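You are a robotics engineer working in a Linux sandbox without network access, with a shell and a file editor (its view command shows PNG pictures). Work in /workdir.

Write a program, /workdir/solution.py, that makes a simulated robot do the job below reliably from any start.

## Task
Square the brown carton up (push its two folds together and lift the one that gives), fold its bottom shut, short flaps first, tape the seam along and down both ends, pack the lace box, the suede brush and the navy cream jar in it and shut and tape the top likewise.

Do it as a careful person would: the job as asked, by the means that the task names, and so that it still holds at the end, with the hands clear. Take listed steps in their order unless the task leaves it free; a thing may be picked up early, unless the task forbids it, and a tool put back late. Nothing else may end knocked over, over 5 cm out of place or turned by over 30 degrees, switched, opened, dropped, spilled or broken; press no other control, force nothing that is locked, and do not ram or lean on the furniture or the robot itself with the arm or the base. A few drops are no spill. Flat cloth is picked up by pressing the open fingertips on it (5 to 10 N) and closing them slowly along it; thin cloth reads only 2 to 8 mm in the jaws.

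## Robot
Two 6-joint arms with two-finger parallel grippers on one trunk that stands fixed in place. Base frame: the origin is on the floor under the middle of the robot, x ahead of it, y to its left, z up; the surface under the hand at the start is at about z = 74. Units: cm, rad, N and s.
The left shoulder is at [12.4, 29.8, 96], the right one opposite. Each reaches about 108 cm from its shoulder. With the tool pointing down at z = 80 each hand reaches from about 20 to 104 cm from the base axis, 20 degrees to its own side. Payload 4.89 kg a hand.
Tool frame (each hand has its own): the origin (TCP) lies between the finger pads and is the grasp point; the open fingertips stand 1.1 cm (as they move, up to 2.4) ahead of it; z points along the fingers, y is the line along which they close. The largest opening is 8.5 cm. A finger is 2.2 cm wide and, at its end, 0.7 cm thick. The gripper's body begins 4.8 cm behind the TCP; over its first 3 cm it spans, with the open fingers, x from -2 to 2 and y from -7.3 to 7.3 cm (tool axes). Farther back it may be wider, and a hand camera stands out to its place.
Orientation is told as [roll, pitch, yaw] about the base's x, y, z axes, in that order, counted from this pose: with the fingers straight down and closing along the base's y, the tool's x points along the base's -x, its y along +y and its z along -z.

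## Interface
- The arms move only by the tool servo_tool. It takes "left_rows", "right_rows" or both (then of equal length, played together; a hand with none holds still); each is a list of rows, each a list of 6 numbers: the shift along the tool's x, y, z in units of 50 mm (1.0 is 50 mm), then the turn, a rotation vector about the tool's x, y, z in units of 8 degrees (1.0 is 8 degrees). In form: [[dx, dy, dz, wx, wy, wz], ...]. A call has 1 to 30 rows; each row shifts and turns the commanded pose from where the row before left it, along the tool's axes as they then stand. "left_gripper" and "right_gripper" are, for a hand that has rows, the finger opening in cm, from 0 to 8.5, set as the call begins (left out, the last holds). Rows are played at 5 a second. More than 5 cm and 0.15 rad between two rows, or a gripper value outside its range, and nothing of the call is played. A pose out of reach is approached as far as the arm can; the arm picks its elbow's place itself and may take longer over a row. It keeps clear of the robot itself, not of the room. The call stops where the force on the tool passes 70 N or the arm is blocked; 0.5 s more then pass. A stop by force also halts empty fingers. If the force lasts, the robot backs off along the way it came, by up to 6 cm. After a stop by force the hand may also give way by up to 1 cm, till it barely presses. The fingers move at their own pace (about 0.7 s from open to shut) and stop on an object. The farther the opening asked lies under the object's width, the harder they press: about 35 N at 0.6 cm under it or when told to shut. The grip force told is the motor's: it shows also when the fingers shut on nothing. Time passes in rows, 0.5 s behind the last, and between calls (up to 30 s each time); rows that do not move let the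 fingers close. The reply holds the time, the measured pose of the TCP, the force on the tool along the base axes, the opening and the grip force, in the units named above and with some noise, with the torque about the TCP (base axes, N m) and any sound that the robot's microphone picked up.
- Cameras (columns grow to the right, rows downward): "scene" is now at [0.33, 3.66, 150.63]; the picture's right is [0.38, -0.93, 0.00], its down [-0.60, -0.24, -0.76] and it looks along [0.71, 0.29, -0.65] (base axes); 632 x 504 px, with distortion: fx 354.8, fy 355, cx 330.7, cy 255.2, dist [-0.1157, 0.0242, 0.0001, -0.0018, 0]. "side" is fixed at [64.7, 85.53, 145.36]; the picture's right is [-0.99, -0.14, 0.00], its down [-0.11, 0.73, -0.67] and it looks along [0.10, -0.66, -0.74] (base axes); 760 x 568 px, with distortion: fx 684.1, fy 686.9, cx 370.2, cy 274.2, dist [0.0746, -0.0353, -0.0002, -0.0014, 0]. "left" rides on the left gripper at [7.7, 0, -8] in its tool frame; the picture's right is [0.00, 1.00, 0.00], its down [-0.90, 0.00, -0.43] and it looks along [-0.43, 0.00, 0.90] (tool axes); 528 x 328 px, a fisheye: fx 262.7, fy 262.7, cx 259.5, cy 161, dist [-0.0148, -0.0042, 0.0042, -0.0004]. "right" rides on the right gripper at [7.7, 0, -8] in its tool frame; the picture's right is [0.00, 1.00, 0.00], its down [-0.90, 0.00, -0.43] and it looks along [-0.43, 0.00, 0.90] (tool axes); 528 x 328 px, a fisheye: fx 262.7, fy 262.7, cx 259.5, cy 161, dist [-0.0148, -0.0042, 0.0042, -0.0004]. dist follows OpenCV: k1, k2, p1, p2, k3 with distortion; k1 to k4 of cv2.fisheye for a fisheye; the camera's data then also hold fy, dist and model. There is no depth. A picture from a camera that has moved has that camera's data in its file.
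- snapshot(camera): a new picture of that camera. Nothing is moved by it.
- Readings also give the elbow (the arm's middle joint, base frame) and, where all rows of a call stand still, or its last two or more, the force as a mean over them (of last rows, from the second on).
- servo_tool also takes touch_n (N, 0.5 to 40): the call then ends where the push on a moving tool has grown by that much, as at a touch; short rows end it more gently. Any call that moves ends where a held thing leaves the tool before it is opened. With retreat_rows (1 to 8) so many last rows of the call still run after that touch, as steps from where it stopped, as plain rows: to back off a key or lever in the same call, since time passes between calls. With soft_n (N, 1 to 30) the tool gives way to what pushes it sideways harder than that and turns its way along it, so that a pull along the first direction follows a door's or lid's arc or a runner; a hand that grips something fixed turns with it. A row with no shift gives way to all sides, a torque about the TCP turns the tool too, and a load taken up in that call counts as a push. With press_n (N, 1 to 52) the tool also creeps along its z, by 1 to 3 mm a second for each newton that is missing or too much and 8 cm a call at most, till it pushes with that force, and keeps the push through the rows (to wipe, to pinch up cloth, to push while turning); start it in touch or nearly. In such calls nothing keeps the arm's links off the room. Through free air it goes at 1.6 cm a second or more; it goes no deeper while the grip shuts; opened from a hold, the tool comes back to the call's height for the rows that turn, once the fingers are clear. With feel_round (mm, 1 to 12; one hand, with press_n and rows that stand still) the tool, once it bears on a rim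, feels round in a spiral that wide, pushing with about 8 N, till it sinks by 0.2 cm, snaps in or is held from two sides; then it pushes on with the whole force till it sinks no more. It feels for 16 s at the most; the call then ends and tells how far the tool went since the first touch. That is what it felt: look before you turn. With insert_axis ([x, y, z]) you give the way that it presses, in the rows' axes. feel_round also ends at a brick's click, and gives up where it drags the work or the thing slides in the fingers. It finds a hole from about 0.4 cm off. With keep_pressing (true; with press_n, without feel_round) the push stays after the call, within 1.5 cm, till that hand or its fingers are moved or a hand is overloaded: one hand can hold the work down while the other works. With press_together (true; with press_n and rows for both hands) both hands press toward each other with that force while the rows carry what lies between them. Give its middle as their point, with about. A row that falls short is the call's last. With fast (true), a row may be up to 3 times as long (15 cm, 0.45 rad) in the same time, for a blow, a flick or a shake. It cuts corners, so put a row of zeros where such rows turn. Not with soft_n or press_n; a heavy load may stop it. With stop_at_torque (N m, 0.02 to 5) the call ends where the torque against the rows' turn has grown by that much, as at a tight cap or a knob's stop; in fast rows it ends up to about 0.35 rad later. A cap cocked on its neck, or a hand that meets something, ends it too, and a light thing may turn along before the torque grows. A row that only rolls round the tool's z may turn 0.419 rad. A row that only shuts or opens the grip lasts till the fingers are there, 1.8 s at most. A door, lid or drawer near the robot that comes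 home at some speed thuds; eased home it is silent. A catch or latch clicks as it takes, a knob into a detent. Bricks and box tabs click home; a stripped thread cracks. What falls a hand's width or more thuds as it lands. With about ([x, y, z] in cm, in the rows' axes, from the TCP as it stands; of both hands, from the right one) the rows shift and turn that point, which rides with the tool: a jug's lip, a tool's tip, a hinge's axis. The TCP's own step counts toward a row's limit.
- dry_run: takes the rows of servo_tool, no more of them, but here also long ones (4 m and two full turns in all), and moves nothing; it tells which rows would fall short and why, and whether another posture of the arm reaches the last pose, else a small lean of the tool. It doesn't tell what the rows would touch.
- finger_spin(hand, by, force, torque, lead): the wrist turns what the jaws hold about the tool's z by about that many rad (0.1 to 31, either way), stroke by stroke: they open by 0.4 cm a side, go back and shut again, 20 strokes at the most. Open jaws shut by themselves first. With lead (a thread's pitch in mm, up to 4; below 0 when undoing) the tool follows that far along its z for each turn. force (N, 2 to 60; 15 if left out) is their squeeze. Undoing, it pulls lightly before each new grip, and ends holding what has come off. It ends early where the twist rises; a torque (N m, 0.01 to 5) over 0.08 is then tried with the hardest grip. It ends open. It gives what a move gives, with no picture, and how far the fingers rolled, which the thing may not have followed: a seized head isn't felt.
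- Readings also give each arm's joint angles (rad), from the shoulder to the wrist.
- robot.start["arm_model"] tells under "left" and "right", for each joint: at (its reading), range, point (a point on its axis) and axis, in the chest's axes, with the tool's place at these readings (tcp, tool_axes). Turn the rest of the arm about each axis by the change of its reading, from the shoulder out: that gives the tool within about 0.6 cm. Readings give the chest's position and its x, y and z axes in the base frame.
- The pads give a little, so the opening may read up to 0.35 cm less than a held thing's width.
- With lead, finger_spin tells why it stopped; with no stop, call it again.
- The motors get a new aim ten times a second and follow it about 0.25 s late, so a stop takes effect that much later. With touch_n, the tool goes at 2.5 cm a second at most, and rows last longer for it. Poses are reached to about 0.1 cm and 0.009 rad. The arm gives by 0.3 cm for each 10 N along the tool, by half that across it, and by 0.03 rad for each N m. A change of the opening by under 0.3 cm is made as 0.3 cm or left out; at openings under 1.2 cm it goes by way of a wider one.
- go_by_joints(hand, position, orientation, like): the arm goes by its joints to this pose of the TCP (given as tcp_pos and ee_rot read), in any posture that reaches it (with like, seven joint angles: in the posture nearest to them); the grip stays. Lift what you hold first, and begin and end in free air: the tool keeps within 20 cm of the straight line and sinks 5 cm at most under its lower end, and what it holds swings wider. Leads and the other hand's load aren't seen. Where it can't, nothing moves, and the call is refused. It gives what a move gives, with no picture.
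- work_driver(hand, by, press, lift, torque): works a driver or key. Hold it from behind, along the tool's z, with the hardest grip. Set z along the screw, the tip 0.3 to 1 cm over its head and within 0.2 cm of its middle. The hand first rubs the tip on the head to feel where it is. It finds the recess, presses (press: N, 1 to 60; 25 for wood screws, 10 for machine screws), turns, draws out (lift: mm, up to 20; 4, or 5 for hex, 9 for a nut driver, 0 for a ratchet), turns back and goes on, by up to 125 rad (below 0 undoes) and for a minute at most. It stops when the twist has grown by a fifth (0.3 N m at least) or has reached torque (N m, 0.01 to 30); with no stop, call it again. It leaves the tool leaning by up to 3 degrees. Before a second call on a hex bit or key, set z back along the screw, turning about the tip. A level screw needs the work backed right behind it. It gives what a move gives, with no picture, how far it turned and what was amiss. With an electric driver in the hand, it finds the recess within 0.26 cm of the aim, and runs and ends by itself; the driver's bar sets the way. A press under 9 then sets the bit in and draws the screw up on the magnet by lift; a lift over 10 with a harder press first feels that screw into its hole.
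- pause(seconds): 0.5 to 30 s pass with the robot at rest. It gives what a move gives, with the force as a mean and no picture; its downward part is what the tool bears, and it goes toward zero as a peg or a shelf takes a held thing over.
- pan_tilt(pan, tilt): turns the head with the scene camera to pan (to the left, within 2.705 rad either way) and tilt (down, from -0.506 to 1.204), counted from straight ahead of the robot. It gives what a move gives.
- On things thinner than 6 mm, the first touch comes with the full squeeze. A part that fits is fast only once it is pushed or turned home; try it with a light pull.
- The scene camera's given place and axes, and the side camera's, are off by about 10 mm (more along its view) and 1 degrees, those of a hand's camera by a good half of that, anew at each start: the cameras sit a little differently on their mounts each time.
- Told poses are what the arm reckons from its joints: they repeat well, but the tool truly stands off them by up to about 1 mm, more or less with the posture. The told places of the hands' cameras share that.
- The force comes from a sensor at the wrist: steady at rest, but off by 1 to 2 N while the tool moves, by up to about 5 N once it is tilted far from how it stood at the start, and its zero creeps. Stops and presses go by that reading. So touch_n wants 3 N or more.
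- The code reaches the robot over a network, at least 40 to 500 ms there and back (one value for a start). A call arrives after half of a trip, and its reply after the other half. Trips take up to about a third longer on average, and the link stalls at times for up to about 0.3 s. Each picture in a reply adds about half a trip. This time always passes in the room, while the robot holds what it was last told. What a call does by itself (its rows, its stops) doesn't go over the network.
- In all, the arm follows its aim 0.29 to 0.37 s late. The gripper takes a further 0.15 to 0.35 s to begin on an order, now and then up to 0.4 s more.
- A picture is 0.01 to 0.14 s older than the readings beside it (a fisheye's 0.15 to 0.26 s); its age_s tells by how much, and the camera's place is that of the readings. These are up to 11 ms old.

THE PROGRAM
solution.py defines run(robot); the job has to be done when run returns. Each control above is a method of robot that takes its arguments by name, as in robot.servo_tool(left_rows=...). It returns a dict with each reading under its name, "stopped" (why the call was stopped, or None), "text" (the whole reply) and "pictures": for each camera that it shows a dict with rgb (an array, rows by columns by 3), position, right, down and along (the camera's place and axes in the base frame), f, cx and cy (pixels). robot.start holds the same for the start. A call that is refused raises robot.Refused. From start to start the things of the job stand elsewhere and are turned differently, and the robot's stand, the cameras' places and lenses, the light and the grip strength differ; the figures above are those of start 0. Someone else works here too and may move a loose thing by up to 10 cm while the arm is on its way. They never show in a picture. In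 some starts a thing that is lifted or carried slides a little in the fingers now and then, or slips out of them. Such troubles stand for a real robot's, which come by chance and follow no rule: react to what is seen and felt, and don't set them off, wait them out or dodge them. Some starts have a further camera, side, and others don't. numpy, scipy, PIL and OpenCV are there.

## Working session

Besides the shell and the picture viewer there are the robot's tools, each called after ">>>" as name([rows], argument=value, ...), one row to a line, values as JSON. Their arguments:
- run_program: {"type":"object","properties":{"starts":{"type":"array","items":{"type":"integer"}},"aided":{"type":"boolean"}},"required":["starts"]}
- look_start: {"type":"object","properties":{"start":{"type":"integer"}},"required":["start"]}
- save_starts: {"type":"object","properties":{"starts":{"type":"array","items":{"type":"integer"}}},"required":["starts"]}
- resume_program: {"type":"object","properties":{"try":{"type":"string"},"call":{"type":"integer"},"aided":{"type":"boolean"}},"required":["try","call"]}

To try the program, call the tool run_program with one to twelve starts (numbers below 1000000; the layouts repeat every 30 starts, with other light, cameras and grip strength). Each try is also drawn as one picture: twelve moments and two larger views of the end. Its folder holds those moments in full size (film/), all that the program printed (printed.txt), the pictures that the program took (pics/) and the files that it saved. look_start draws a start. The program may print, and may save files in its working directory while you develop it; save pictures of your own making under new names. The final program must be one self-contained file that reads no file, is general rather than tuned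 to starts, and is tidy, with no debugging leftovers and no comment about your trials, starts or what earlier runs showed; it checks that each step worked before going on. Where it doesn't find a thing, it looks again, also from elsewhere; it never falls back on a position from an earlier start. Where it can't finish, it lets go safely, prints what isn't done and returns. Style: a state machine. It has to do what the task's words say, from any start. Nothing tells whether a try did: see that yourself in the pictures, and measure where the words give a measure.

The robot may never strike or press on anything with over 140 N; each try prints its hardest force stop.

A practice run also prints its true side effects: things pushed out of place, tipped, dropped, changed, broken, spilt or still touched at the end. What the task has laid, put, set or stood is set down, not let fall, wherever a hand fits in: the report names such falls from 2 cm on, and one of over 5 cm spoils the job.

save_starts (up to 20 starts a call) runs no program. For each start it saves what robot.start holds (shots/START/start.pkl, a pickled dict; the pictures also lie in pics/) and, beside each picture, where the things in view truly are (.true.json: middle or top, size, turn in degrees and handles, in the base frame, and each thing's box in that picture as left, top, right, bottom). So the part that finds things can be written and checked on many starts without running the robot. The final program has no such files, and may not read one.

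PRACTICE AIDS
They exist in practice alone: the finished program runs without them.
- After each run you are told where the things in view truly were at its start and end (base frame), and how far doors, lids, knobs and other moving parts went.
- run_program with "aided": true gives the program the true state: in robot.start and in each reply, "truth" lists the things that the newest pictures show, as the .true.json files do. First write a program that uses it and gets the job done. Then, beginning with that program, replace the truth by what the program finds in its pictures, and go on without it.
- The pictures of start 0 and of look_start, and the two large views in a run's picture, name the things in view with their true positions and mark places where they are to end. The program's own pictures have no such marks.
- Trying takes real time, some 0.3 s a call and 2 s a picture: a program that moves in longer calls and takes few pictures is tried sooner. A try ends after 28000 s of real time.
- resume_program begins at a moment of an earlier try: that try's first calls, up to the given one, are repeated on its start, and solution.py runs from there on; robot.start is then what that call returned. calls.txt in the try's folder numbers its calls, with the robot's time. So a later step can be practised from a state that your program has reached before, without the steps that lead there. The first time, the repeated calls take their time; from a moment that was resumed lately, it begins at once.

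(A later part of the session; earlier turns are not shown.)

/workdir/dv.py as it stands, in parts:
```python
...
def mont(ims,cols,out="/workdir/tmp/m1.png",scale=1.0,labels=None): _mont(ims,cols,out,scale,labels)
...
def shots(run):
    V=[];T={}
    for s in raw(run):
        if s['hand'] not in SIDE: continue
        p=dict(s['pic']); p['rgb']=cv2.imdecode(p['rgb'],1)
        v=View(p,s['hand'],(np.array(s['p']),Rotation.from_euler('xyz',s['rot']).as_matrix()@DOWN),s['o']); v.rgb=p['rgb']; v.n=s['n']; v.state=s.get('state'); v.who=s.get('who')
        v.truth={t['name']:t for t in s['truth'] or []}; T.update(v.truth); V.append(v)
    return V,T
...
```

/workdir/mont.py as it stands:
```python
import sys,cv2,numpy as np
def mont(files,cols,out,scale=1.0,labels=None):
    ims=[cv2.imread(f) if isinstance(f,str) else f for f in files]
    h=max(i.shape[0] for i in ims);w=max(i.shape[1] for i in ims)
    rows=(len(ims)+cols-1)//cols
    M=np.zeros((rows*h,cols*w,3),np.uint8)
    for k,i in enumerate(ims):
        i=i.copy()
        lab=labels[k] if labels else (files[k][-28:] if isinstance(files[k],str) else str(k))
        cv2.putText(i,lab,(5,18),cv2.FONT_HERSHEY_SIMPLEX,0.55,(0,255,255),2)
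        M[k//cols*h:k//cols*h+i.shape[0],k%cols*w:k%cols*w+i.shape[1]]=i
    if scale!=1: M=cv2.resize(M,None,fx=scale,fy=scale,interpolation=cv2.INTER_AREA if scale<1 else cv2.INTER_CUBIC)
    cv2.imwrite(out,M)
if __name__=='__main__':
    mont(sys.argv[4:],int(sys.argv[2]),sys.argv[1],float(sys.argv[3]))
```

>>> run_program(starts=[20,3,7,10,0,22,6], aided=true)

```text
start 20: the program ran to its end; ended at 847 s after 298 calls; force stops 0; side effects: tape gun on the floor; kit brush on the floor; picture: runs/053_start20/film.png
truly, at the start (base frame, cm): lace box middle [96.7, -1.6, 75.4], turned 122.0 degrees; brown carton inside top [85.7, 41.2, 82.8], turned -116.0 degrees; suede brush middle [87.9, -1.5, 76.1], turned -98.0 degrees; navy cream jar middle [78.2, 7.7, 76.1], turned -66.0 degrees; brown carton back bottom flap middle [73.8, 28.1, 75.2], turned to 0.0 degrees (shut 90.0, open 0.0); brown carton right bottom flap middle [72.6, 24.8, 74.5], turned to -0.0 degrees (shut 90.0, open 0.0); polishing cloth middle [86.1, -20.9, 76.1], its own corners [[80.2, -13.9, 74.2], [78.0, -23.5, 74.2], [93.2, -21.1, 74.2], [91.5, -9.6, 74.3]], 30% lying open; brown carton front bottom flap middle [81.2, 43.4, 74.2], turned to 0.0 degrees (shut 90.0, open 0.0); brown carton left bottom flap middle [83.1, 46.3, 74.9], turned to 0.0 degrees (shut 90.0, open 0.0)
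truly, at the end (base frame, cm): brown carton middle [62.7, 27.1, 87.2], turned -89.0 degrees; lace box middle [88.7, 6.0, 75.3], turned 90.0 degrees; brown carton inside top [71.3, 27.3, 91.9], turned -89.0 degrees; suede brush middle [44.6, 21.4, 2.0], turned 64.0 degrees; navy cream jar middle [82.8, 2.6, 76.1], turned 27.0 degrees; brown carton left bottom flap middle [71.0, 35.0, 92.2], turned to 88.3 degrees (shut 90.0, open 0.0); brown carton front bottom flap middle [65.9, 27.2, 95.1], turned to 51.1 degrees (shut 90.0, open 0.0); brown carton left wall middle [71.1, 39.3, 87.4], turned to 88.8 degrees (shut 90.0, open 0.0); brown carton left top flap middle [71.4, 39.3, 78.4], turned to 0.1 degrees (shut 90.0, open 0.0); brown carton back bottom flap middle [76.4, 27.1, 95.2], turned to 53.4 degrees (shut 90.0, open 0.0); brown carton front top flap middle [63.1, 27.1, 77.9], turned to 1.4 degrees (shut 90.0, open 0.0); brown cream jar middle [72.4, -48.6, 76.9], turned 0.0 degrees; brown carton right bottom flap middle [71.5, 19.3, 92.2], turned to 89.0 degrees (shut 90.0, open 0.0)
truly, parts that move: brown carton back bottom flap turns from 90 (shut) to 0 (open) degrees: 0 at the start, 0 to 90.3 on the way, 53.4 at the end; brown carton right bottom flap turns from 90 (shut) to 0 (open) degrees: -0 at the start, -0 to 163.7 on the way, 89 at the end; brown carton front bottom flap turns from 90 (shut) to 0 (open) degrees: 0 at the start, 0 to 87.1 on the way, 51.1 at the end; brown carton left bottom flap turns from 90 (shut) to 0 (open) degrees: 0 at the start, 0 to 155.4 on the way, 88.3 at the end; brown carton right wall turns from 90 (shut) to 0 (open) degrees: 2 at the start, 2 to 135 on the way, 88.8 at the end; brown carton back wall turns from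 90 (shut) to 0 (open) degrees: 178 at the start, 45 to 178 on the way, 91.2 at the end; brown carton right top flap turns from 90 (shut) to 0 (open) degrees: -0 at the start, -0.7 to -0 on the way, -0.6 at the end; brown carton back top flap turns from 90 (shut) to 0 (open) degrees: 0 at the start, 0 to 3.1 on the way, 0.7 at the end

start 3: the program ran to its end; ended at 726 s after 227 calls; force stops 0; side effects: none; picture: runs/053_start3/film.png
truly, at the start (base frame, cm): brown carton middle [82.3, 36.0, 74.2], turned -90.0 degrees; lace box middle [94.8, -1.2, 75.4], turned 107.0 degrees; brown carton inside top [77.9, 36.0, 82.8], turned -90.0 degrees; suede brush middle [83.3, 1.3, 76.0], turned -2.0 degrees; navy cream jar middle [70.8, -0.4, 76.1], turned 89.0 degrees; brown carton left bottom flap middle [73.3, 39.5, 74.9], turned to 0.0 degrees (shut 90.0, open 0.0); brown carton front bottom flap middle [72.9, 36.0, 74.2], turned to 0.0 degrees (shut 90.0, open 0.0); brown carton left wall middle [82.3, 39.5, 74.9], turned to 2.0 degrees (shut 90.0, open 0.0); brown carton back bottom flap middle [72.9, 19.0, 75.2], turned to 0.0 degrees (shut 90.0, open 0.0); brown carton right bottom flap middle [73.3, 15.5, 74.5], turned to -0.0 degrees (shut 90.0, open 0.0); red tape gun middle [87.2, 57.4, 76.9], turned 10.0 degrees; brown carton left top flap middle [91.3, 39.5, 74.9], turned to 0.0 degrees (shut 90.0, open 0.0); brown carton back wall middle [82.3, 19.0, 75.2], turned to 178.0 degrees (shut 90.0, open 0.0)
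truly, at the end (base frame, cm): brown carton middle [57.8, 26.7, 87.1], turned -88.0 degrees; lace box middle [70.8, -2.0, 75.4], turned -180.0 degrees; brown carton inside top [66.3, 26.9, 91.8], turned -88.0 degrees; suede brush middle [102.1, 9.8, 76.0], turned 50.0 degrees; navy cream jar middle [91.3, 11.0, 76.1], turned 107.0 degrees; brown carton left bottom flap middle [65.9, 34.5, 92.0], turned to 89.6 degrees (shut 90.0, open 0.0); brown carton left wall middle [66.2, 38.8, 87.3], turned to 87.7 degrees (shut 90.0, open 0.0); brown carton front bottom flap middle [60.9, 26.8, 94.9], turned to 51.4 degrees (shut 90.0, open 0.0); brown carton left top flap middle [66.5, 38.8, 78.4], turned to 0.5 degrees (shut 90.0, open 0.0); brown carton back bottom flap middle [71.4, 26.4, 95.2], turned to 53.7 degrees (shut 90.0, open 0.0); brown carton front top flap middle [58.2, 26.7, 77.7], turned to 0.9 degrees (shut 90.0, open 0.0); brown carton right bottom flap middle [66.7, 18.7, 92.1], turned to 89.7 degrees (shut 90.0, open 0.0); brown cream jar middle [72.4, -48.6, 76.9], turned 0.0 degrees; brown carton back wall middle [75.2, 26.5, 87.7], turned to 92.3 degrees (shut 90.0, open 0.0)
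truly, parts that move: brown carton left bottom flap turns from 90 (shut) to 0 (open) degrees: 0 at the start, 0 to 157.7 on the way, 89.6 at the end; brown carton front bottom flap turns from 90 (shut) to 0 (open) degrees: 0 at the start, -1.5 to 87.2 on the way, 51.4 at the end; brown carton left wall turns from 90 (shut) to 0 (open) degrees: 2 at the start, 2 to 135 on the way, 87.7 at the end; brown carton back bottom flap turns from 90 (shut) to 0 (open) degrees: 0 at the start, -0.9 to 90.8 on the way, 53.7 at the end; brown carton right bottom flap turns from 90 (shut) to 0 (open) degrees: -0 at the start, -0 to 162.6 on the way, 89.7 at the end; brown carton left top flap turns from 90 (shut) to 0 (open) degrees: 0 at the start, -0.1 to 0.5 on the way, 0.5 at the end; brown carton back wall turns from 90 (shut) to 0 (open) degrees: 178 at the start, 45 to 178 on the way, 92.3 at the end; brown carton back top flap turns from 90 (shut) to 0 (open) degrees: 0 at the start, -0.2 to 3.7 on the way, 1.4 at the end

start 7: the program ran to its end; ended at 787 s after 260 calls; force stops 0; side effects: none; picture: runs/053_start7/film.png
truly, at the start (base frame, cm): brown carton middle [84.6, 35.2, 74.2], turned -93.0 degrees; lace box middle [104.8, 4.1, 75.3], turned -177.0 degrees; brown carton inside top [80.2, 35.4, 82.8], turned -93.0 degrees; suede brush middle [88.3, 0.3, 76.0], turned 3.0 degrees; navy cream jar middle [77.2, 3.2, 76.1], turned -24.0 degrees; brown carton left bottom flap middle [75.8, 39.2, 74.9], turned to 0.0 degrees (shut 90.0, open 0.0); brown carton front bottom flap middle [75.3, 35.7, 74.2], turned to 0.0 degrees (shut 90.0, open 0.0); brown carton left wall middle [84.8, 38.7, 74.9], turned to 2.0 degrees (shut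 90.0, open 0.0); brown carton right bottom flap middle [74.5, 15.2, 74.5], turned to -0.0 degrees (shut 90.0, open 0.0); brown carton back bottom flap middle [74.3, 18.8, 75.2], turned to 0.0 degrees (shut 90.0, open 0.0); brown carton back wall middle [83.6, 18.2, 75.2], turned to 178.0 degrees (shut 90.0, open 0.0); brown carton left top flap middle [93.8, 38.2, 74.9], turned to 0.0 degrees (shut 90.0, open 0.0)
truly, at the end (base frame, cm): brown carton middle [44.5, 20.0, 4.3], turned -104.0 degrees; lace box middle [93.7, 37.9, 75.3], turned -89.0 degrees; suede brush middle [78.6, -4.6, 76.1], turned 26.0 degrees; navy cream jar middle [98.3, 24.1, 76.1], turned 51.0 degrees
truly, parts that move: brown carton left bottom flap turns from 90 (shut) to 0 (open) degrees: 0 at the start, 0 to 157.4 on the way, 87.8 at the end; brown carton front bottom flap turns from 90 (shut) to 0 (open) degrees: 0 at the start, -1 to 88.6 on the way, 52.2 at the end; brown carton left wall turns from 90 (shut) to 0 (open) degrees: 2 at the start, 2 to 135 on the way, 90.2 at the end; brown carton right bottom flap turns from 90 (shut) to 0 (open) degrees: -0 at the start, -0 to 162.9 on the way, 88.4 at the end; brown carton back bottom flap turns from 90 (shut) to 0 (open) degrees: 0 at the start, -0.5 to 90.7 on the way, 53.6 at the end; brown carton back wall turns from 90 (shut) to 0 (open) degrees: 178 at the start, 45 to 178 on the way, 90.2 at the end; brown carton left top flap turns from 90 (shut) to 0 (open) degrees: 0 at the start, 0 to 5.4 on the way, 4.9 at the end; brown carton back top flap turns from 90 (shut) to 0 (open) degrees: 0 at the start, -1.5 to 3.6 on the way, 0.8 at the end

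start 10: the program ran to its end; ended at 854 s after 299 calls; force stops 0; side effects: none; picture: runs/053_start10/film.png
truly, at the start (base frame, cm): brown carton middle [81.1, 35.4, 74.2], turned -105.0 degrees; lace box middle [93.4, 0.5, 75.4], turned 130.0 degrees; brown carton inside top [76.8, 36.6, 82.8], turned -105.0 degrees; suede brush middle [81.7, -1.8, 76.1], turned -157.0 degrees; navy cream jar middle [71.7, 2.8, 76.1], turned -104.0 degrees; brown carton left bottom flap middle [73.4, 41.2, 74.9], turned to 0.0 degrees (shut 90.0, open 0.0); brown carton front bottom flap middle [72.1, 37.9, 74.2], turned to 0.0 degrees (shut 90.0, open 0.0); polishing cloth middle [86.1, -20.9, 76.1], its own corners [[80.2, -13.9, 74.2], [78.0, -23.5, 74.2], [93.2, -21.1, 74.2], [91.5, -9.6, 74.3]], 30% lying open; brown carton right bottom flap middle [67.0, 18.0, 74.5], turned to -0.0 degrees (shut 90.0, open 0.0); brown carton right wall middle [75.6, 15.6, 74.5], turned to 2.0 degrees (shut 90.0, open 0.0); brown carton back bottom flap middle [67.5, 21.5, 75.2], turned to 0.0 degrees (shut 90.0, open 0.0); brown carton back wall middle [76.6, 19.0, 75.2], turned to 178.0 degrees (shut 90.0, open 0.0); brown carton left wall middle [82.0, 38.8, 74.9], turned to 2.0 degrees (shut 90.0, open 0.0)
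truly, at the end (base frame, cm): brown carton middle [61.1, 36.6, 87.2], turned -90.0 degrees; lace box middle [88.8, 9.9, 75.3], turned 90.0 degrees; brown carton inside top [69.6, 36.6, 91.9], turned -90.0 degrees; suede brush middle [87.3, -8.7, 75.9], turned -150.0 degrees; navy cream jar middle [68.8, -0.9, 76.1], turned -116.0 degrees; brown carton front bottom flap middle [64.3, 36.6, 94.9], turned to 53.1 degrees (shut 90.0, open 0.0); brown carton left bottom flap middle [69.5, 44.1, 92.2], turned to 89.0 degrees (shut 90.0, open 0.0); brown carton left wall middle [69.8, 48.4, 87.4], turned to 87.7 degrees (shut 90.0, open 0.0); brown carton back bottom flap middle [74.9, 35.9, 95.3], turned to 51.4 degrees (shut 90.0, open 0.0); brown carton front top flap middle [61.3, 36.6, 77.8], turned to -0.4 degrees (shut 90.0, open 0.0); brown carton right bottom flap middle [69.8, 28.4, 92.2], turned to 88.9 degrees (shut 90.0, open 0.0); brown carton left top flap middle [70.0, 48.3, 78.4], turned to 1.3 degrees (shut 90.0, open 0.0); brown carton back wall middle [78.4, 35.9, 87.6], turned to 92.3 degrees (shut 90.0, open 0.0); brown carton right wall middle [69.8, 24.1, 87.4], turned to 87.7 degrees (shut 90.0, open 0.0); brown cream jar middle [72.4, -48.6, 76.9], turned 0.0 degrees
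truly, parts that move: brown carton left bottom flap turns from 90 (shut) to 0 (open) degrees: 0 at the start, 0 to 161.8 on the way, 89 at the end; brown carton front bottom flap turns from 90 (shut) to 0 (open) degrees: 0 at the start, -1.5 to 90.3 on the way, 53.1 at the end; brown carton right bottom flap turns from 90 (shut) to 0 (open) degrees: -0 at the start, -0 to 160.7 on the way, 88.9 at the end; brown carton right wall turns from 90 (shut) to 0 (open) degrees: 2 at the start, 2 to 92.1 on the way, 87.7 at the end; brown carton back bottom flap turns from 90 (shut) to 0 (open) degrees: 0 at the start, -1.5 to 90.3 on the way, 51.4 at the end; brown carton back wall turns from 90 (shut) to 0 (open) degrees: 178 at the start, 45 to 178 on the way, 92.3 at the end; brown carton left wall turns from 90 (shut) to 0 (open) degrees: 2 at the start, 2 to 135 on the way, 87.7 at the end; brown carton back top flap turns from 90 (shut) to 0 (open) degrees: 0 at the start, 0 to 3.8 on the way, 1.2 at the end

start 0: the program ran to its end; ended at 723 s after 260 calls; force stops 0; side effects: tape gun on the floor; picture: runs/053_start0/film.png
truly, at the start (base frame, cm): brown carton middle [82.3, 37.3, 74.2], turned -108.0 degrees; lace box middle [95.2, 12.1, 75.3], turned 95.0 degrees; brown carton inside top [78.1, 38.7, 82.8], turned -108.0 degrees; suede brush middle [81.3, 3.4, 76.0], turned -2.0 degrees; navy cream jar middle [65.3, 7.6, 76.1], turned 144.0 degrees; polishing cloth middle [81.1, -15.9, 76.1], its own corners [[75.2, -8.9, 74.2], [73.0, -18.5, 74.2], [88.2, -16.1, 74.2], [86.5, -4.6, 74.3]], 30% lying open; brown carton right bottom flap middle [67.5, 20.5, 74.5], turned to -0.0 degrees (shut 90.0, open 0.0); brown carton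 right wall middle [76.1, 17.8, 74.5], turned to 2.0 degrees (shut 90.0, open 0.0); brown carton front bottom flap middle [73.4, 40.2, 74.2], turned to 0.0 degrees (shut 90.0, open 0.0); brown carton left bottom flap middle [74.8, 43.4, 74.9], turned to 0.0 degrees (shut 90.0, open 0.0); brown carton back bottom flap middle [68.2, 24.0, 75.2], turned to 0.0 degrees (shut 90.0, open 0.0); brown carton back wall middle [77.2, 21.1, 75.2], turned to 178.0 degrees (shut 90.0, open 0.0); brown cream jar middle [67.4, -43.6, 76.9], turned 0.0 degrees; brown carton back top flap middle [86.1, 18.3, 75.2], turned to 0.0 degrees (shut 90.0, open 0.0); black cream jar middle [75.2, -43.6, 76.9], turned 0.0 degrees
truly, at the end (base frame, cm): brown carton middle [57.5, 30.5, 87.2], turned -88.0 degrees; lace box middle [86.4, 15.3, 75.3], turned 95.0 degrees; brown carton inside top [66.1, 30.8, 91.9], turned -88.0 degrees; suede brush middle [81.3, 3.4, 76.0], turned -2.0 degrees; navy cream jar middle [65.8, 3.9, 76.1], turned 144.0 degrees; brown carton left bottom flap middle [65.8, 38.5, 92.2], turned to 88.1 degrees (shut 90.0, open 0.0); brown carton front bottom flap middle [60.7, 30.6, 95.1], turned to 51.3 degrees (shut 90.0, open 0.0); brown carton left wall middle [65.9, 42.8, 87.4], turned to 89.0 degrees (shut 90.0, open 0.0); brown carton back bottom flap middle [71.2, 30.6, 95.2], turned to 53.4 degrees (shut 90.0, open 0.0); brown carton left top flap middle [66.1, 42.8, 78.4], turned to 0.0 degrees (shut 90.0, open 0.0); brown carton front top flap middle [57.9, 30.5, 77.9], turned to 1.4 degrees (shut 90.0, open 0.0); brown cream jar middle [67.4, -43.6, 76.9], turned 0.0 degrees; brown carton right bottom flap middle [66.4, 22.8, 92.3], turned to 88.3 degrees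 (shut 90.0, open 0.0); brown carton back wall middle [74.9, 30.7, 87.7], turned to 91.0 degrees (shut 90.0, open 0.0); black cream jar middle [75.2, -43.6, 76.9], turned 0.0 degrees; shine brush middle [71.2, -51.3, 76.8], turned 0.0 degrees
truly, parts that move: brown carton right bottom flap turns from 90 (shut) to 0 (open) degrees: -0 at the start, -0 to 162.8 on the way, 88.3 at the end; brown carton right wall turns from 90 (shut) to 0 (open) degrees: 2 at the start, 2 to 91.8 on the way, 89 at the end; brown carton front bottom flap turns from 90 (shut) to 0 (open) degrees: 0 at the start, -1.5 to 87.5 on the way, 51.3 at the end; brown carton left bottom flap turns from 90 (shut) to 0 (open) degrees: 0 at the start, 0 to 158.7 on the way, 88.1 at the end; brown carton back bottom flap turns from 90 (shut) to 0 (open) degrees: 0 at the start, -1.1 to 90.3 on the way, 53.4 at the end; brown carton back wall turns from 90 (shut) to 0 (open) degrees: 178 at the start, 45 to 178 on the way, 91 at the end; brown carton back top flap turns from 90 (shut) to 0 (open) degrees: 0 at the start, 0 to 3.7 on the way, 0.8 at the end; brown carton front top flap turns from 90 (shut) to 0 (open) degrees: 0 at the start, -1.6 to 1.4 on the way, 1.4 at the end

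start 22: the program ran to its end; ended at 1853 s after 561 calls; force stops 0; side effects: none; picture: runs/053_start22/film.png
truly, at the start (base frame, cm): brown carton middle [85.9, 34.9, 74.2], turned -104.0 degrees; lace box middle [78.3, 1.4, 75.3], turned 5.0 degrees; brown carton inside top [81.6, 36.0, 82.8], turned -104.0 degrees; suede brush middle [100.9, 5.3, 76.0], turned 84.0 degrees; navy cream jar middle [69.1, 3.4, 76.1], turned -155.0 degrees; polishing cloth middle [86.1, -20.9, 76.1], its own corners [[80.2, -13.9, 74.2], [78.0, -23.5, 74.2], [93.2, -21.1, 74.2], [91.5, -9.6, 74.3]], 30% lying open; brown carton left bottom flap middle [78.0, 40.6, 74.9], turned to 0.0 degrees (shut 90.0, open 0.0); brown carton front bottom flap middle [76.8, 37.3, 74.2], turned to 0.0 degrees (shut 90.0, open 0.0); brown carton right bottom flap middle [72.0, 17.3, 74.5], turned to -0.0 degrees (shut 90.0, open 0.0); brown carton right wall middle [80.7, 15.1, 74.5], turned to 2.0 degrees (shut 90.0, open 0.0); brown carton back bottom flap middle [72.5, 20.8, 75.2], turned to 0.0 degrees (shut 90.0, open 0.0); brown cream jar middle [72.4, -48.6, 76.9], turned 0.0 degrees; brown carton back wall middle [81.6, 18.5, 75.2], turned to 178.0 degrees (shut 90.0, open 0.0); black cream jar middle [80.2, -48.6, 76.9], turned 0.0 degrees; brown carton back top flap middle [90.7, 16.1, 75.2], turned to 0.0 degrees (shut 90.0, open 0.0); shiny stud middle [110.4, -20.2, 90.8], turned -90.0 degrees
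truly, at the end (base frame, cm): brown carton middle [63.2, 26.2, 87.6], turned -87.0 degrees; lace box middle [78.1, 3.3, 75.3], turned 10.0 degrees; brown carton inside top [71.9, 26.6, 92.1], turned -87.0 degrees; suede brush middle [91.5, 14.0, 76.0], turned -180.0 degrees; navy cream jar middle [88.7, 4.0, 76.1], turned -155.0 degrees; brown carton left bottom flap middle [71.5, 34.4, 92.5], turned to 88.1 degrees (shut 90.0, open 0.0); brown carton left wall middle [71.3, 38.7, 87.6], turned to 89.0 degrees (shut 90.0, open 0.0); brown carton front bottom flap middle [66.6, 26.4, 95.4], turned to 51.4 degrees (shut 90.0, open 0.0); brown carton left top flap middle [71.3, 38.7, 78.6], turned to 0.0 degrees (shut 90.0, open 0.0); brown carton back bottom flap middle [77.1, 26.6, 95.3], turned to 52.9 degrees (shut 90.0, open 0.0); brown carton front top flap middle [63.3, 26.2, 78.3], turned to 1.0 degrees (shut 90.0, open 0.0); brown cream jar middle [72.4, -48.6, 76.9], turned 0.0 degrees; brown carton right bottom flap middle [72.3, 18.6, 92.5], turned to 88.2 degrees (shut 90.0, open 0.0)
truly, parts that move: brown carton left bottom flap turns from 90 (shut) to 0 (open) degrees: 0 at the start, 0 to 160.4 on the way, 88.1 at the end; brown carton front bottom flap turns from 90 (shut) to 0 (open) degrees: 0 at the start, -1.5 to 87.1 on the way, 51.4 at the end; brown carton right bottom flap turns from 90 (shut) to 0 (open) degrees: -0 at the start, -0 to 161 on the way, 88.2 at the end; brown carton right wall turns from 90 (shut) to 0 (open) degrees: 2 at the start, 2 to 92.1 on the way, 89 at the end; brown carton back bottom flap turns from 90 (shut) to 0 (open) degrees: 0 at the start, -1.5 to 90.3 on the way, 52.9 at the end; brown carton back wall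 turns from 90 (shut) to 0 (open) degrees: 178 at the start, 45 to 178 on the way, 91 at the end; brown carton back top flap turns from 90 (shut) to 0 (open) degrees: 0 at the start, -0.1 to 3.9 on the way, 0.5 at the end; brown carton left wall turns from 90 (shut) to 0 (open) degrees: 2 at the start, 2 to 135 on the way, 89 at the end

start 6: the program ran to its end; ended at 713 s after 240 calls; force stops 0; side effects: none; picture: runs/053_start6/film.png
truly, at the start (base frame, cm): brown carton middle [77.3, 36.0, 74.2], turned -90.0 degrees; lace box middle [93.6, 0.6, 75.4], turned 112.0 degrees; brown carton inside top [72.9, 36.0, 82.8], turned -90.0 degrees; suede brush middle [79.8, 2.4, 76.0], turned 34.0 degrees; navy cream jar middle [63.6, -1.4, 76.1], turned -18.0 degrees; brown carton left bottom flap middle [68.3, 39.5, 74.9], turned to 0.0 degrees (shut 90.0, open 0.0); brown carton front bottom flap middle [67.9, 36.0, 74.2], turned to 0.0 degrees (shut 90.0, open 0.0); brown carton left wall middle [77.3, 39.5, 74.9], turned to 2.0 degrees (shut 90.0, open 0.0); brown carton right bottom flap middle [68.3, 15.5, 74.5], turned to -0.0 degrees (shut 90.0, open 0.0); brown carton back bottom flap middle [67.9, 19.0, 75.2], turned to 0.0 degrees (shut 90.0, open 0.0); polishing cloth middle [81.1, -20.9, 76.1], its own corners [[75.2, -13.9, 74.2], [73.0, -23.5, 74.2], [88.2, -21.1, 74.2], [86.5, -9.6, 74.3]], 30% lying open
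truly, at the end (base frame, cm): brown carton middle [58.9, 29.1, 87.6], turned -86.0 degrees; lace box middle [86.5, 14.0, 75.3], turned 180.0 degrees; brown carton inside top [67.5, 29.7, 92.1], turned -86.0 degrees; suede brush middle [67.3, -24.0, 75.9], turned -17.0 degrees; navy cream jar middle [83.8, 5.9, 76.1], turned -4.0 degrees; brown carton left bottom flap middle [66.9, 37.3, 92.4], turned to 88.6 degrees (shut 90.0, open 0.0); brown carton left wall middle [66.7, 41.6, 87.6], turned to 88.4 degrees (shut 90.0, open 0.0); brown carton front bottom flap middle [62.2, 29.3, 95.4], turned to 51.5 degrees (shut 90.0, open 0.0); brown carton left top flap middle [66.7, 41.6, 78.7], turned to 0.0 degrees (shut 90.0, open 0.0); brown carton back bottom flap middle [72.8, 29.6, 95.3], turned to 53.3 degrees (shut 90.0, open 0.0); red tape gun middle [62.0, -15.7, 77.9], turned -3.0 degrees; brown carton front top flap middle [59.0, 29.1, 78.3], turned to 1.4 degrees (shut 90.0, open 0.0); brown cream jar middle [67.4, -48.6, 76.9], turned 0.0 degrees; brown carton right bottom flap middle [68.2, 21.6, 92.4], turned to 88.6 degrees (shut 90.0, open 0.0); brown carton back wall middle [76.2, 29.8, 87.6], turned to 91.6 degrees (shut 90.0, open 0.0); black cream jar middle [75.2, -48.6, 76.9], turned 0.0 degrees
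truly, parts that move: brown carton left bottom flap turns from 90 (shut) to 0 (open) degrees: 0 at the start, 0 to 158 on the way, 88.6 at the end; brown carton front bottom flap turns from 90 (shut) to 0 (open) degrees: 0 at the start, 0 to 87.5 on the way, 51.5 at the end; brown carton left wall turns from 90 (shut) to 0 (open) degrees: 2 at the start, 2 to 135 on the way, 88.4 at the end; brown carton right bottom flap turns from 90 (shut) to 0 (open) degrees: -0 at the start, -0 to 162.9 on the way, 88.6 at the end; brown carton back bottom flap turns from 90 (shut) to 0 (open) degrees: 0 at the start, 0 to 90.3 on the way, 53.3 at the end; brown carton back wall turns from 90 (shut) to 0 (open) degrees: 178 at the start, 45 to 178 on the way, 91.6 at the end; brown carton back top flap turns from 90 (shut) to 0 (open) degrees: 0 at the start, -0.3 to 2.5 on the way, 0.6 at the end; brown carton front top flap turns from 90 (shut) to 0 (open) degrees: 0 at the start, -0.6 to 2.1 on the way, 1.4 at the end
```

```bash
cd /workdir; for k in 20 3 7 10 0 22 6; do echo "== $k"; sed -n '/take_gun/,$p' runs/053_start$k/log.txt | sed 's/ bbf.*//' | cut -c1-190 | uniq | head -42; done
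```

```text
== 20
[146 t399 cpu23] take_gun bottom shut (74.2,28.3,-0.5)
[157 t426 cpu24] tape bottom shut (75.1,28.9,0.8)
DROP 175 row 122 (75.4,5.8,110.1) o 0.0 []
tape: the tape gun has slipped out of the fingers
[175 t471 cpu25] take_gun bottom shut (75.1,28.9,0.8)
[175 t471 cpu25] return_gun bottom shut (75.1,28.9,0.8)
return_gun: the tape gun is not found
[198 t548 cpu37] return_gun bottom shut (75.1,28.9,0.8)
return_gun: the tape gun is not found
[218 t608 cpu48] return_gun bottom shut (75.1,28.9,0.8)
return_gun: the tape gun is not found
[238 t666 cpu58] return_gun bottom shut (75.1,28.9,0.8)
return_gun: the tape gun is not found
[258 t726 cpu69] return_gun bottom shut (75.1,28.9,0.8)
return_gun: the tape gun is not found
[278 t786 cpu81] return_gun bottom shut (75.1,28.9,0.8)
return_gun: the tape gun is not found
[298 t847 cpu92] finish bottom shut (75.1,28.9,0.8)
Not done: fold the bottom shut, tape the bottom, pack the lace box, pack the suede brush, pack the navy cream jar, fold the top shut, tape the top
[298 t847] end
== 3
[116 t351 cpu23] take_gun bottom shut (74.2,28.1,-2.4)
[128 t385 cpu25] tape bottom shut (75.3,28.8,0.6)
DROP 143 row 111 (75.5,5.2,107.8) o 0.0 []
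tape: the tape gun has slipped out of the fingers
[143 t426 cpu25] take_gun bottom shut (75.3,28.8,0.6)
[143 t426 cpu25] return_gun bottom shut (75.3,28.8,0.6)
   gun (88.0,-7.2,105.6) 1
return_gun: a move ended early: stopped in row 4 (left hand): the arm was blocked (forearm on something outside); the commanded pose is now the measured one
[157 t488 cpu30] return_gun bottom shut (75.3,28.8,0.6)
   gun (88.0,-7.2,105.6) 1
return_gun: the left hand does not find the surface that it should press on
[171 t535 cpu34] return_gun bottom shut (75.3,28.8,0.6)
   gun (88.0,-7.2,105.6) 1
return_gun: the left hand does not find the surface that it should press on
[185 t581 cpu37] return_gun bottom shut (75.3,28.8,0.6)
   gun (88.0,-7.2,105.6) 1
return_gun: the left hand does not find the surface that it should press on
[199 t628 cpu41] return_gun bottom shut (75.3,28.8,0.6)
   gun (88.0,-7.2,105.6) 1
return_gun: the left hand does not find the surface that it should press on
[213 t674 cpu44] return_gun bottom shut (75.3,28.8,0.6)
   gun (88.0,-7.2,105.6) 1
return_gun: the left hand does not find the surface that it should press on
[226 t719 cpu47] finish bottom shut (75.3,28.8,0.6)
Not done: fold the bottom shut, tape the bottom, pack the lace box, pack the suede brush, pack the navy cream jar, fold the top shut, tape the top
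[227 t726] end
== 7
[142 t393 cpu29] take_gun bottom shut (79.2,22.8,-1.9)
[154 t425 cpu31] tape bottom shut (80.7,23.6,3.3)
DROP 171 row 111 (82.1,0.4,110.0) o 0.0 []
tape: the tape gun has slipped out of the fingers
[171 t469 cpu34] take_gun bottom shut (80.7,23.6,3.3)
[171 t469 cpu34] return_gun bottom shut (80.7,23.6,3.3)
   gun (91.2,-13.0,95.3) 1
[194 t548 cpu40] return_gun bottom shut (80.7,23.6,3.3)
   gun (91.1,-13.0,95.0) 1
[212 t603 cpu45] return_gun bottom shut (80.7,23.6,3.3)
   gun (91.5,-7.3,88.9) 1
[226 t646 cpu48] return_gun bottom shut (80.7,23.6,3.3)
   gun (91.5,-7.4,89.1) 1
[241 t694 cpu51] return_gun bottom shut (80.7,23.6,3.3)
   gun (90.9,-4.5,92.7) 1
return_gun: there is no way to bring the tape gun back
[245 t714 cpu54] return_gun bottom shut (80.7,23.6,3.3)
   gun (90.9,-4.5,92.7) 1
return_gun: there is no way to bring the tape gun back
[248 t728 cpu58] return_gun bottom shut (80.7,23.6,3.3)
   gun (90.9,-4.5,92.7) 1
return_gun: there is no way to bring the tape gun back
[251 t743 cpu62] return_gun bottom shut (80.7,23.6,3.3)
   gun (91.0,-4.5,92.8) 1
return_gun: there is no way to bring the tape gun back
[254 t757 cpu65] return_gun bottom shut (80.7,23.6,3.3)
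   gun (90.9,-4.5,92.7) 1
return_gun: there is no way to bring the tape gun back
[257 t772 cpu69] return_gun bottom shut (80.7,23.6,3.3)
   gun (90.9,-4.5,92.7) 1
return_gun: there is no way to bring the tape gun back
[260 t786 cpu73] finish bottom shut (80.7,23.6,3.3)
Not done: fold the bottom shut, tape the bottom, pack the lace box, pack the suede brush, pack the navy cream jar, fold the top shut, tape the top
[260 t786] end
== 10
[114 t297 cpu22] take_gun bottom shut (74.4,27.7,-2.7) -0
[126 t327 cpu24] tape bottom shut (75.5,28.4,3.0) -0
DROP 143 row 117 (76.5,5.1,110.9) o 0.0 []
tape: the tape gun has slipped out of the fingers
[143 t367 cpu24] take_gun bottom shut (75.5,28.4,3.0) -0
[143 t367 cpu24] return_gun bottom shut (75.5,28.4,3.0) -0
   gun (82.4,-7.8,128.8) -1
[163 t429 cpu31] return_gun bottom shut (75.5,28.4,3.0) -0
   gun (81.3,-7.7,122.8) -1
[177 t467 cpu33] return_gun bottom shut (75.5,28.4,3.0) -0
   gun (78.9,-7.0,118.7) -1
return_gun: the left hand does not find the surface that it should press on
[190 t505 cpu36] return_gun bottom shut (75.5,28.4,3.0) -0
   gun (79.0,-7.0,118.9) -1
[203 t545 cpu39] return_gun bottom shut (75.5,28.4,3.0) -0
   gun (79.0,-7.2,118.9) -1
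[216 t586 cpu41] return_gun bottom shut (75.5,28.4,3.0) -0
   gun (79.0,-7.1,118.5) -1
[230 t626 cpu43] return_gun bottom shut (75.5,28.4,3.0) -0
   gun (78.9,-7.2,116.7) -1
[243 t667 cpu46] return_gun bottom shut (75.5,28.4,3.0) -0
   gun (78.9,-7.0,116.5) -1
[257 t708 cpu48] return_gun bottom shut (75.5,28.4,3.0) -0
   gun (78.9,-7.0,116.5) -1
[270 t746 cpu50] return_gun bottom shut (75.5,28.4,3.0) -0
   gun (78.9,-7.0,116.2) -1
[283 t785 cpu53] return_gun bottom shut (75.5,28.4,3.0) -0
   gun (78.9,-6.9,116.0) -1
return_gun: there is no way to bring the tape gun back
[287 t804 cpu55] return_gun bottom shut (75.5,28.4,3.0) -0
   gun (78.9,-6.9,116.1) -1
return_gun: there is no way to bring the tape gun back
[290 t816 cpu58] return_gun bottom shut (75.5,28.4,3.0) -0
   gun (78.8,-6.9,116.1) -1
return_gun: there is no way to bring the tape gun back
[293 t829 cpu60] return_gun bottom shut (75.5,28.4,3.0) -0
   gun (78.8,-6.9,116.1) -1
return_gun: there is no way to bring the tape gun back
[296 t842 cpu63] return_gun bottom shut (75.5,28.4,3.0) -0
   gun (78.9,-6.9,116.0) -1
return_gun: there is no way to bring the tape gun back
[299 t854 cpu65] finish bottom shut (75.5,28.4,3.0) -0
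== 0
[122 t324 cpu24] take_gun bottom shut (69.3,32.0,-2.5)
[133 t351 cpu26] tape bottom shut (70.4,32.8,2.4) -0
DROP 137 row 34 (75.8,68.6,112.8) o 0.0 []
tape: the tape gun has slipped out of the fingers
[137 t364 cpu26] take_gun bottom shut (70.4,32.8,2.4) -0
[137 t364 cpu26] return_gun bottom shut (70.4,32.8,2.4) -0
return_gun: the tape gun is not found
[160 t436 cpu40] return_gun bottom shut (70.4,32.8,2.4) -0
return_gun: the tape gun is not found
[180 t492 cpu52] return_gun bottom shut (70.4,32.8,2.4) -0
return_gun: the tape gun is not found
[200 t550 cpu66] return_gun bottom shut (70.4,32.8,2.4) -0
return_gun: the tape gun is not found
[220 t608 cpu80] return_gun bottom shut (70.4,32.8,2.4) -0
return_gun: the tape gun is not found
[240 t666 cpu93] return_gun bottom shut (70.4,32.8,2.4) -0
return_gun: the tape gun is not found
[260 t723 cpu106] finish bottom shut (70.4,32.8,2.4) -0
Not done: fold the bottom shut, tape the bottom, pack the lace box, pack the suede brush, pack the navy cream jar, fold the top shut, tape the top
[260 t723] end -0
== 22
[145 t392 cpu27] take_gun bottom shut (74.4,27.9,-3.3)
[157 t424 cpu28] tape bottom shut (75.4,28.8,2.3)
DROP 171 row 105 (76.3,5.0,107.6) o 0.0 []
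tape: the tape gun has slipped out of the fingers
[171 t460 cpu29] take_gun bottom shut (75.4,28.8,2.3)
[171 t460 cpu29] return_gun bottom shut (75.4,28.8,2.3)
   gun (79.9,-10.3,98.2) 1
[193 t536 cpu36] return_gun bottom shut (75.4,28.8,2.3)
   gun (80.1,-10.4,100.9) 1
[209 t594 cpu41] return_gun bottom shut (75.4,28.8,2.3)
   gun (80.2,-10.3,102.9) 1
[225 t651 cpu46] return_gun bottom shut (75.4,28.8,2.3)
   gun (80.3,-10.2,103.7) 1
[241 t708 cpu50] return_gun bottom shut (75.4,28.8,2.3)
   gun (80.1,-10.1,102.4) 1
[257 t764 cpu54] return_gun bottom shut (75.4,28.8,2.3)
   gun (80.2,-10.0,103.5) 1
[273 t822 cpu59] return_gun bottom shut (75.4,28.8,2.3)
   gun (80.2,-9.8,103.5) 1
[288 t878 cpu64] return_gun bottom shut (75.4,28.8,2.3)
   gun (80.2,-9.7,103.1) 1
[304 t936 cpu68] return_gun bottom shut (75.4,28.8,2.3)
   gun (80.1,-9.6,103.0) 1
[320 t992 cpu72] return_gun bottom shut (75.4,28.8,2.3)
   gun (80.2,-9.5,103.7) 1
[336 t1050 cpu77] return_gun bottom shut (75.4,28.8,2.3)
   gun (80.2,-9.4,104.0) 1
[352 t1108 cpu83] return_gun bottom shut (75.4,28.8,2.3)
   gun (80.1,-9.2,104.0) 1
[368 t1166 cpu87] return_gun bottom shut (75.4,28.8,2.3)
   gun (80.1,-9.1,103.5) 1
[384 t1224 cpu92] return_gun bottom shut (75.4,28.8,2.3)
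   gun (80.2,-9.0,104.8) 1
[400 t1282 cpu97] return_gun bottom shut (75.4,28.8,2.3)
   gun (80.2,-8.8,104.6) 1
[416 t1339 cpu101] return_gun bottom shut (75.4,28.8,2.3)
   gun (80.0,-8.7,102.9) 1
[432 t1397 cpu107] return_gun bottom shut (75.4,28.8,2.3)
   gun (79.9,-8.5,101.8) 1
[448 t1454 cpu112] return_gun bottom shut (75.4,28.8,2.3)
   gun (79.9,-8.4,102.1) 1
[464 t1513 cpu117] return_gun bottom shut (75.4,28.8,2.3)
== 6
[128 t346 cpu27] take_gun bottom shut (69.3,29.7,-0.1) -0
[139 t372 cpu28] tape bottom shut (70.2,30.2,1.1) -0
DROP 151 row 94 (70.7,5.2,107.6) o 0.0 []
tape: the tape gun has slipped out of the fingers
[151 t404 cpu29] take_gun bottom shut (70.2,30.2,1.1) -0
[151 t404 cpu29] return_gun bottom shut (70.2,30.2,1.1) -0
   gun (69.2,1.2,77.1) -1
return_gun: the tape gun meets something on its way down
[170 t469 cpu36] return_gun bottom shut (70.2,30.2,1.1) -0
   gun (69.2,0.4,77.5) -1
return_gun: the tape gun meets something on its way down
[184 t520 cpu40] return_gun bottom shut (70.2,30.2,1.1) -0
   gun (69.4,1.5,78.3) -1
return_gun: the tape gun meets something on its way down
[197 t563 cpu45] return_gun bottom shut (70.2,30.2,1.1) -0
   gun (69.1,1.3,79.2) -1
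return_gun: the tape gun meets something on its way down
[210 t605 cpu49] return_gun bottom shut (70.2,30.2,1.1) -0
   gun (68.9,1.2,80.2) -1
return_gun: the tape gun meets something on its way down
[223 t649 cpu53] return_gun bottom shut (70.2,30.2,1.1) -0
   gun (68.6,1.0,80.8) -1
[234 t684 cpu55] return_gun bottom shut (70.2,30.2,1.1) -0
   gun (62.1,-15.4,-1.7) -1
return_gun: a move ended early: out of reach
[239 t707 cpu57] finish bottom shut (70.2,30.2,1.1) -0
Not done: fold the bottom shut, tape the bottom, pack the lace box, pack the suede brush, pack the navy cream jar, fold the top shut, tape the top
[240 t713] end -0
```

```bash
cd /workdir; grep -l "slipped" runs/0[345]*/log.txt | while read f; do d=$(dirname $f); if ! grep -q DROP $f || [ $d = runs/052_start9 ]; then echo "== $d"; grep -n -B3 "held thing left\|the held thing" $d/trace.txt | grep -v PIC | cut -c1-170 | head -14; fi; done 2>/dev/null | head -150
```

```text
== runs/031_start1
65-60 t153 gather:926>relocate:892>pick:950 4 R(98.7,-0.9,82.4) F(-0.4,-0.1,-0.9) o4.1 
66-61 t161 relocate:893>put:961>travel:316 30 R(69.0,-3.7,87.0) F(-0.3,0.4,-0.7) o4.1 
67-62 t162 relocate:893>put:961>travel:316 4 R(70.7,-6.0,82.3) F(-0.2,0.1,-0.6) o4.1 
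68:63 t164 gather:926>relocate:893>put:962 14 R(70.7,-6.0,79.9) F(-0.1,0.2,0.0) o3.2 STOP stopped in row 6 (right hand): the held thing left the tool; the comma stopped i
== runs/033_start1
178-149 t378 pick:953 15 L(72.2,1.4,77.4) F(0.3,1.0,0.5) o7.7 
179-150 t380 pick:955>grip:245 1 L(72.2,1.4,77.4) F(0.2,1.2,0.5) o4.8 
180:151 t381 pick:961 4 L(72.2,1.4,82.9) F(0.2,0.4,-0.2) o3.9 STOP stopped in row 4 (left hand): the held thing left the tool; the comman stopped in row 4 (left hand): th
== runs/033_start5
53-46 t122 pick:961 4 L(73.0,-0.8,82.9) F(0.2,0.0,-2.5) o4.8 
55-##     lifted navy cream jar z82.9 rel (0.19,-0.01,1.29) yaw -125.0 tilt 0 o4.76
56:48 t125  13 L(70.0,5.2,97.0) F(0.2,-0.2,-1.1) o3.8 STOP stopped in row 7 (left hand): the held thing left the tool; the comman heard: thud stopped in row 7 (left hand)
== runs/048_start11
239-222 t548 pack:1476>set_in:1450>pick:1092 15 L(91.2,11.4,76.7) F(0.5,0.8,0.9) o7.0 
240-223 t549 set_in:1450>pick:1097>grip:252 1 L(91.2,11.4,76.7) F(0.3,1.0,1.3) o4.1 
241-224 t551 pack:1476>set_in:1450>pick:1105 4 L(91.2,11.4,82.1) F(-0.3,0.3,-0.2) o4.1 
242:225 t554 set_in:1453>put:1110>travel:351 22 L(84.9,24.9,99.7) F(0.0,1.0,0.0) o1.4 STOP stopped in row 11 (left hand): the held thing left the tool; the comma heard: t
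== runs/048_start29
100-92 t230 square:1159>press:269 4 R(70.4,19.9,89.6) F(1.0,-3.5,11.2) o8.7 L(70.1,41.6,76.2) F(-0.7,7.7,-0.5) o6.0 
101-93 t232 square:1159>press:269 4 R(70.4,19.9,89.5) F(0.4,-3.8,14.7) o8.7 L(70.1,41.6,76.2) F(-0.4,7.6,-1.0) o6.0 
102-94 t234 square:1161 7 L(64.1,57.2,96.2) F(-1.0,-0.6,0.8) o6.0 R(70.4,20.1,89.4) F(2.2,3.0,11.5) o8.7 
103:95 t236 square:1162 4 R(70.1,25.1,87.8) F(1.8,1.8,3.8) o8.5 STOP stopped in row 4 (right hand): the held thing left the tool; the comma stopped in row 4 (right hand):
--
387-361 t913 return_gun:1402>put_back:1121>travel:351 30 L(83.9,56.7,86.2) F(-0.3,0.6,-3.5) o2.2 R(66.6,25.5,86.4) F(0.1,1.0,11.3) o0.0  heard: snap
388-362 t914 return_gun:1402>put_back:1121>travel:351 2 L(83.9,56.7,83.9) F(0.4,0.1,-3.1) o2.2 R(66.6,25.5,86.4) F(1.0,0.6,10.6) o0.0 
390:364 t916 put_back:1124>put:1110>travel:351 2 L(84.0,56.7,82.4) F(0.5,0.8,1.1) o0.0 STOP stopped in row 2 (left hand): the held thing left the tool; the comman stopped
== runs/050_start17
265-246 t647 pack:1481>set_in:1455>pick:1094 14 L(66.0,6.1,77.7) F(1.1,-0.2,0.3) o7.7 
266-247 t650 set_in:1455>pick:1099>grip:252 1 L(66.0,6.1,77.7) F(1.2,0.0,0.2) o4.8 
267:248 t651 pack:1481>set_in:1455>pick:1107 4 L(66.0,6.1,83.1) F(0.5,0.3,0.0) o3.0 STOP stopped in row 4 (left hand): the held thing left the tool; the comman stopped in
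== runs/050_start8
322-298 t752 tape:1367 5 L(80.8,56.5,107.4) F(4.0,3.5,0.2) o2.2 R(75.0,28.1,86.4) F(1.8,-3.1,10.2) o0.0 
323-299 t755 tape:1367 12 L(81.2,34.4,113.7) F(3.2,2.6,-1.2) o2.2 R(75.0,28.1,86.4) F(1.8,-3.2,10.3) o0.0 
324-300 t758 tape:1367 11 L(81.4,14.5,114.8) F(2.9,1.4,-1.0) o2.2 R(75.0,28.1,86.4) F(1.6,-2.9,10.1) o0.0 
325:301 t760 tape:1369 16 L(76.0,1.6,108.8) F(3.5,0.4,2.8) o0.0 R(75.0,28.2,86.7) F(-0.6,-1.9,3.6) o0.0 STOP stopped in row 7 (left hand): the held thing left the tool; t
== runs/052_start9
91-84 t210 relocate:1039>pick:1114>servo:1751 14 L(98.5,6.9,76.9) F(-0.4,-1.3,1.2) o7.0 
92-85 t212 pick:1119>grip:254>servo:1751 1 L(98.6,6.9,76.9) F(-0.7,-1.3,1.7) o4.1 
93-86 t213 relocate:1039>pick:1124>servo:1751 4 L(98.7,6.8,82.4) F(-0.3,-0.4,0.7) o4.1 
94:87 t216 put:1139>travel:355>servo:1751 26 L(97.9,19.8,86.1) F(0.4,0.3,0.0) o1.4 STOP stopped in row 11 (left hand): the held thing left the tool; the comma heard: thud
--
101-92 t232 relocate:1039>pick:1114>servo:1751 15 L(97.3,17.0,76.8) F(-0.4,0.2,0.4) o7.0 
102-93 t234 pick:1119>grip:254>servo:1751 1 L(97.3,17.1,76.8) F(-0.3,-0.4,-0.2) o4.1 
103-94 t235 relocate:1039>pick:1124>servo:1751 4 L(97.3,17.1,82.3) F(0.0,0.1,-0.4) o4.1 
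104:95 t240 put:1139>travel:355>servo:1751 22 L(93.4,37.9,85.4) F(-0.7,0.5,-0.9) o1.4 STOP stopped in row 20 (left hand): the held thing left the tool; the comma heard: t
--
202-182 t469 take_gun:1376>grasp_gun:1357>servo:1755 5 L(90.7,58.6,83.9) F(-0.3,-1.5,-3.1) o2.3 R(79.7,22.4,94.7) F(-1.5,1.0,14.6) o0.0 
203-## [182 t469 cpu30] tape bottom shut (80.2,22.6,-1.0) bbf90 btf2 bw88 fbf86 ftf-0 lbf94 ltf0 lw92 rbf90 rtf-0 rw92
204:183 t472 tape:1393>travel:355>servo:1755 30 L(90.8,64.3,103.3) F(-0.2,-2.1,2.1) o0.0 R(79.7,22.4,95.0) F(-0.6,1.1,8.4) o0.0 STOP stopped in row 11 (left hand): the he
```

```bash
cd /workdir; cat dv.py | head -40; ls runs/053_start3/ runs/053_start3/film | head -60
```

```text
# offline vision helpers
import glob,pickle,sys,time
for f in ('a_geometry','b_robot','c_vision','d_things'): exec(open(f'/workdir/src/{f}.py').read())
np.set_printoptions(precision=2,suppress=True,linewidth=170)
from mont import mont as _mont
def mont(ims,cols,out="/workdir/tmp/m1.png",scale=1.0,labels=None): _mont(ims,cols,out,scale,labels)
def raw(run):
    f=open(run+'/shots.pkl','rb'); out=[]
    while True:
        try: x=pickle.load(f)
        except EOFError: return out
        out+=x if isinstance(x,list) else [x]
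def shots(run):
    V=[];T={}
    for s in raw(run):
        if s['hand'] not in SIDE: continue
        p=dict(s['pic']); p['rgb']=cv2.imdecode(p['rgb'],1)
        v=View(p,s['hand'],(np.array(s['p']),Rotation.from_euler('xyz',s['rot']).as_matrix()@DOWN),s['o']); v.rgb=p['rgb']; v.n=s['n']; v.state=s.get('state'); v.who=s.get('who')
        v.truth={t['name']:t for t in s['truth'] or []}; T.update(v.truth); V.append(v)
    return V,T
def flat_truth(T):
    t=T['brown carton inside']; a=t['yaw']+90
    return np.r_[(np.array(t['top'])+rot(EZ,a)@vec(4.45,-8.5,0))[:2],a]
def draw(v,shape,fit,img=None,col=(0,255,0)):
    img=np.ascontiguousarray(v.rgb[...,::-1]) if img is None else img
    for o in shape:
        (p,),_=silhouette(o,np.array([fit[:3]]),v); _,seen,found=edges(v,o,np.array(fit[:3]),0.5)
        for q,s,f in zip(v.project(p),seen,found): cv2.circle(img,(int(q[0]),int(q[1])),2,col if f else (0,0,255) if s else (255,0,0),-1)
    return img
def like(v,t): return cv2.cvtColor((v.likeness(t)*255*(0.5+0.5*v.seen)).astype(np.uint8),cv2.COLOR_GRAY2BGR)
def mounts(run):
    if not glob.glob(run+'/job_*.pkl'): run='/workdir/runs/040_start7'
    f=sorted(glob.glob(run+'/job_*.pkl'),key=lambda f:int(f.split('_')[-1][:-4]))[-1]
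    return pickle.load(open(f,'rb'))[1]['mounts']
def views(run):
    run=sorted(glob.glob('/workdir/runs/'+run+'*'))[-1]; V,T=shots(run); M=mounts(run)
    return {v.n:v.mounted(M[v.hand]) for v in V}
runs/053_start3/:
calls.txt
drop_143.png
film
film.png
job_0.pkl
job_116.pkl
job_128.pkl
job_143.pkl
job_157.pkl
job_171.pkl
job_18.pkl
job_185.pkl
job_199.pkl
job_213.pkl
job_226.pkl
job_35.pkl
job_37.pkl
job_50.pkl
job_63.pkl
job_83.pkl
job_93.pkl
job_99.pkl
log.txt
pics
printed.txt
shots.pkl
solution.py
trace.txt

runs/053_start3/film:
00_0s.png
01_37s.png
02_81s.png
03_104s.png
04_138s.png
05_176s.png
06_235s.png
07_297s.png
08_373s.png
09_449s.png
10_602s.png
11_726s.png
```

```bash
cd /workdir; cat > tmp/v1.py <<'E'
exec(open('/workdir/dv.py').read())
ims=[];lab=[]
for k in (20,3,7,10,0,22,6):
    run='/workdir/runs/053_start%d'%k
    d=glob.glob(run+'/drop_*.png')[0]; n=int(d.split('_')[-1][:-4])
    im=cv2.imread(d); ims.append(cv2.resize(im[40:440,40:632],(528,328))); lab.append('%d scene'%k)
    V,T=shots(run); vs=[v for v in V if v.n>n]
    ims.append(np.ascontiguousarray(vs[0].rgb[...,::-1])); lab.append('%d n%d'%(k,vs[0].n))
mont(ims,4,labels=lab,scale=0.9)
E
python3 tmp/v1.py
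```

```text
(no output)
```

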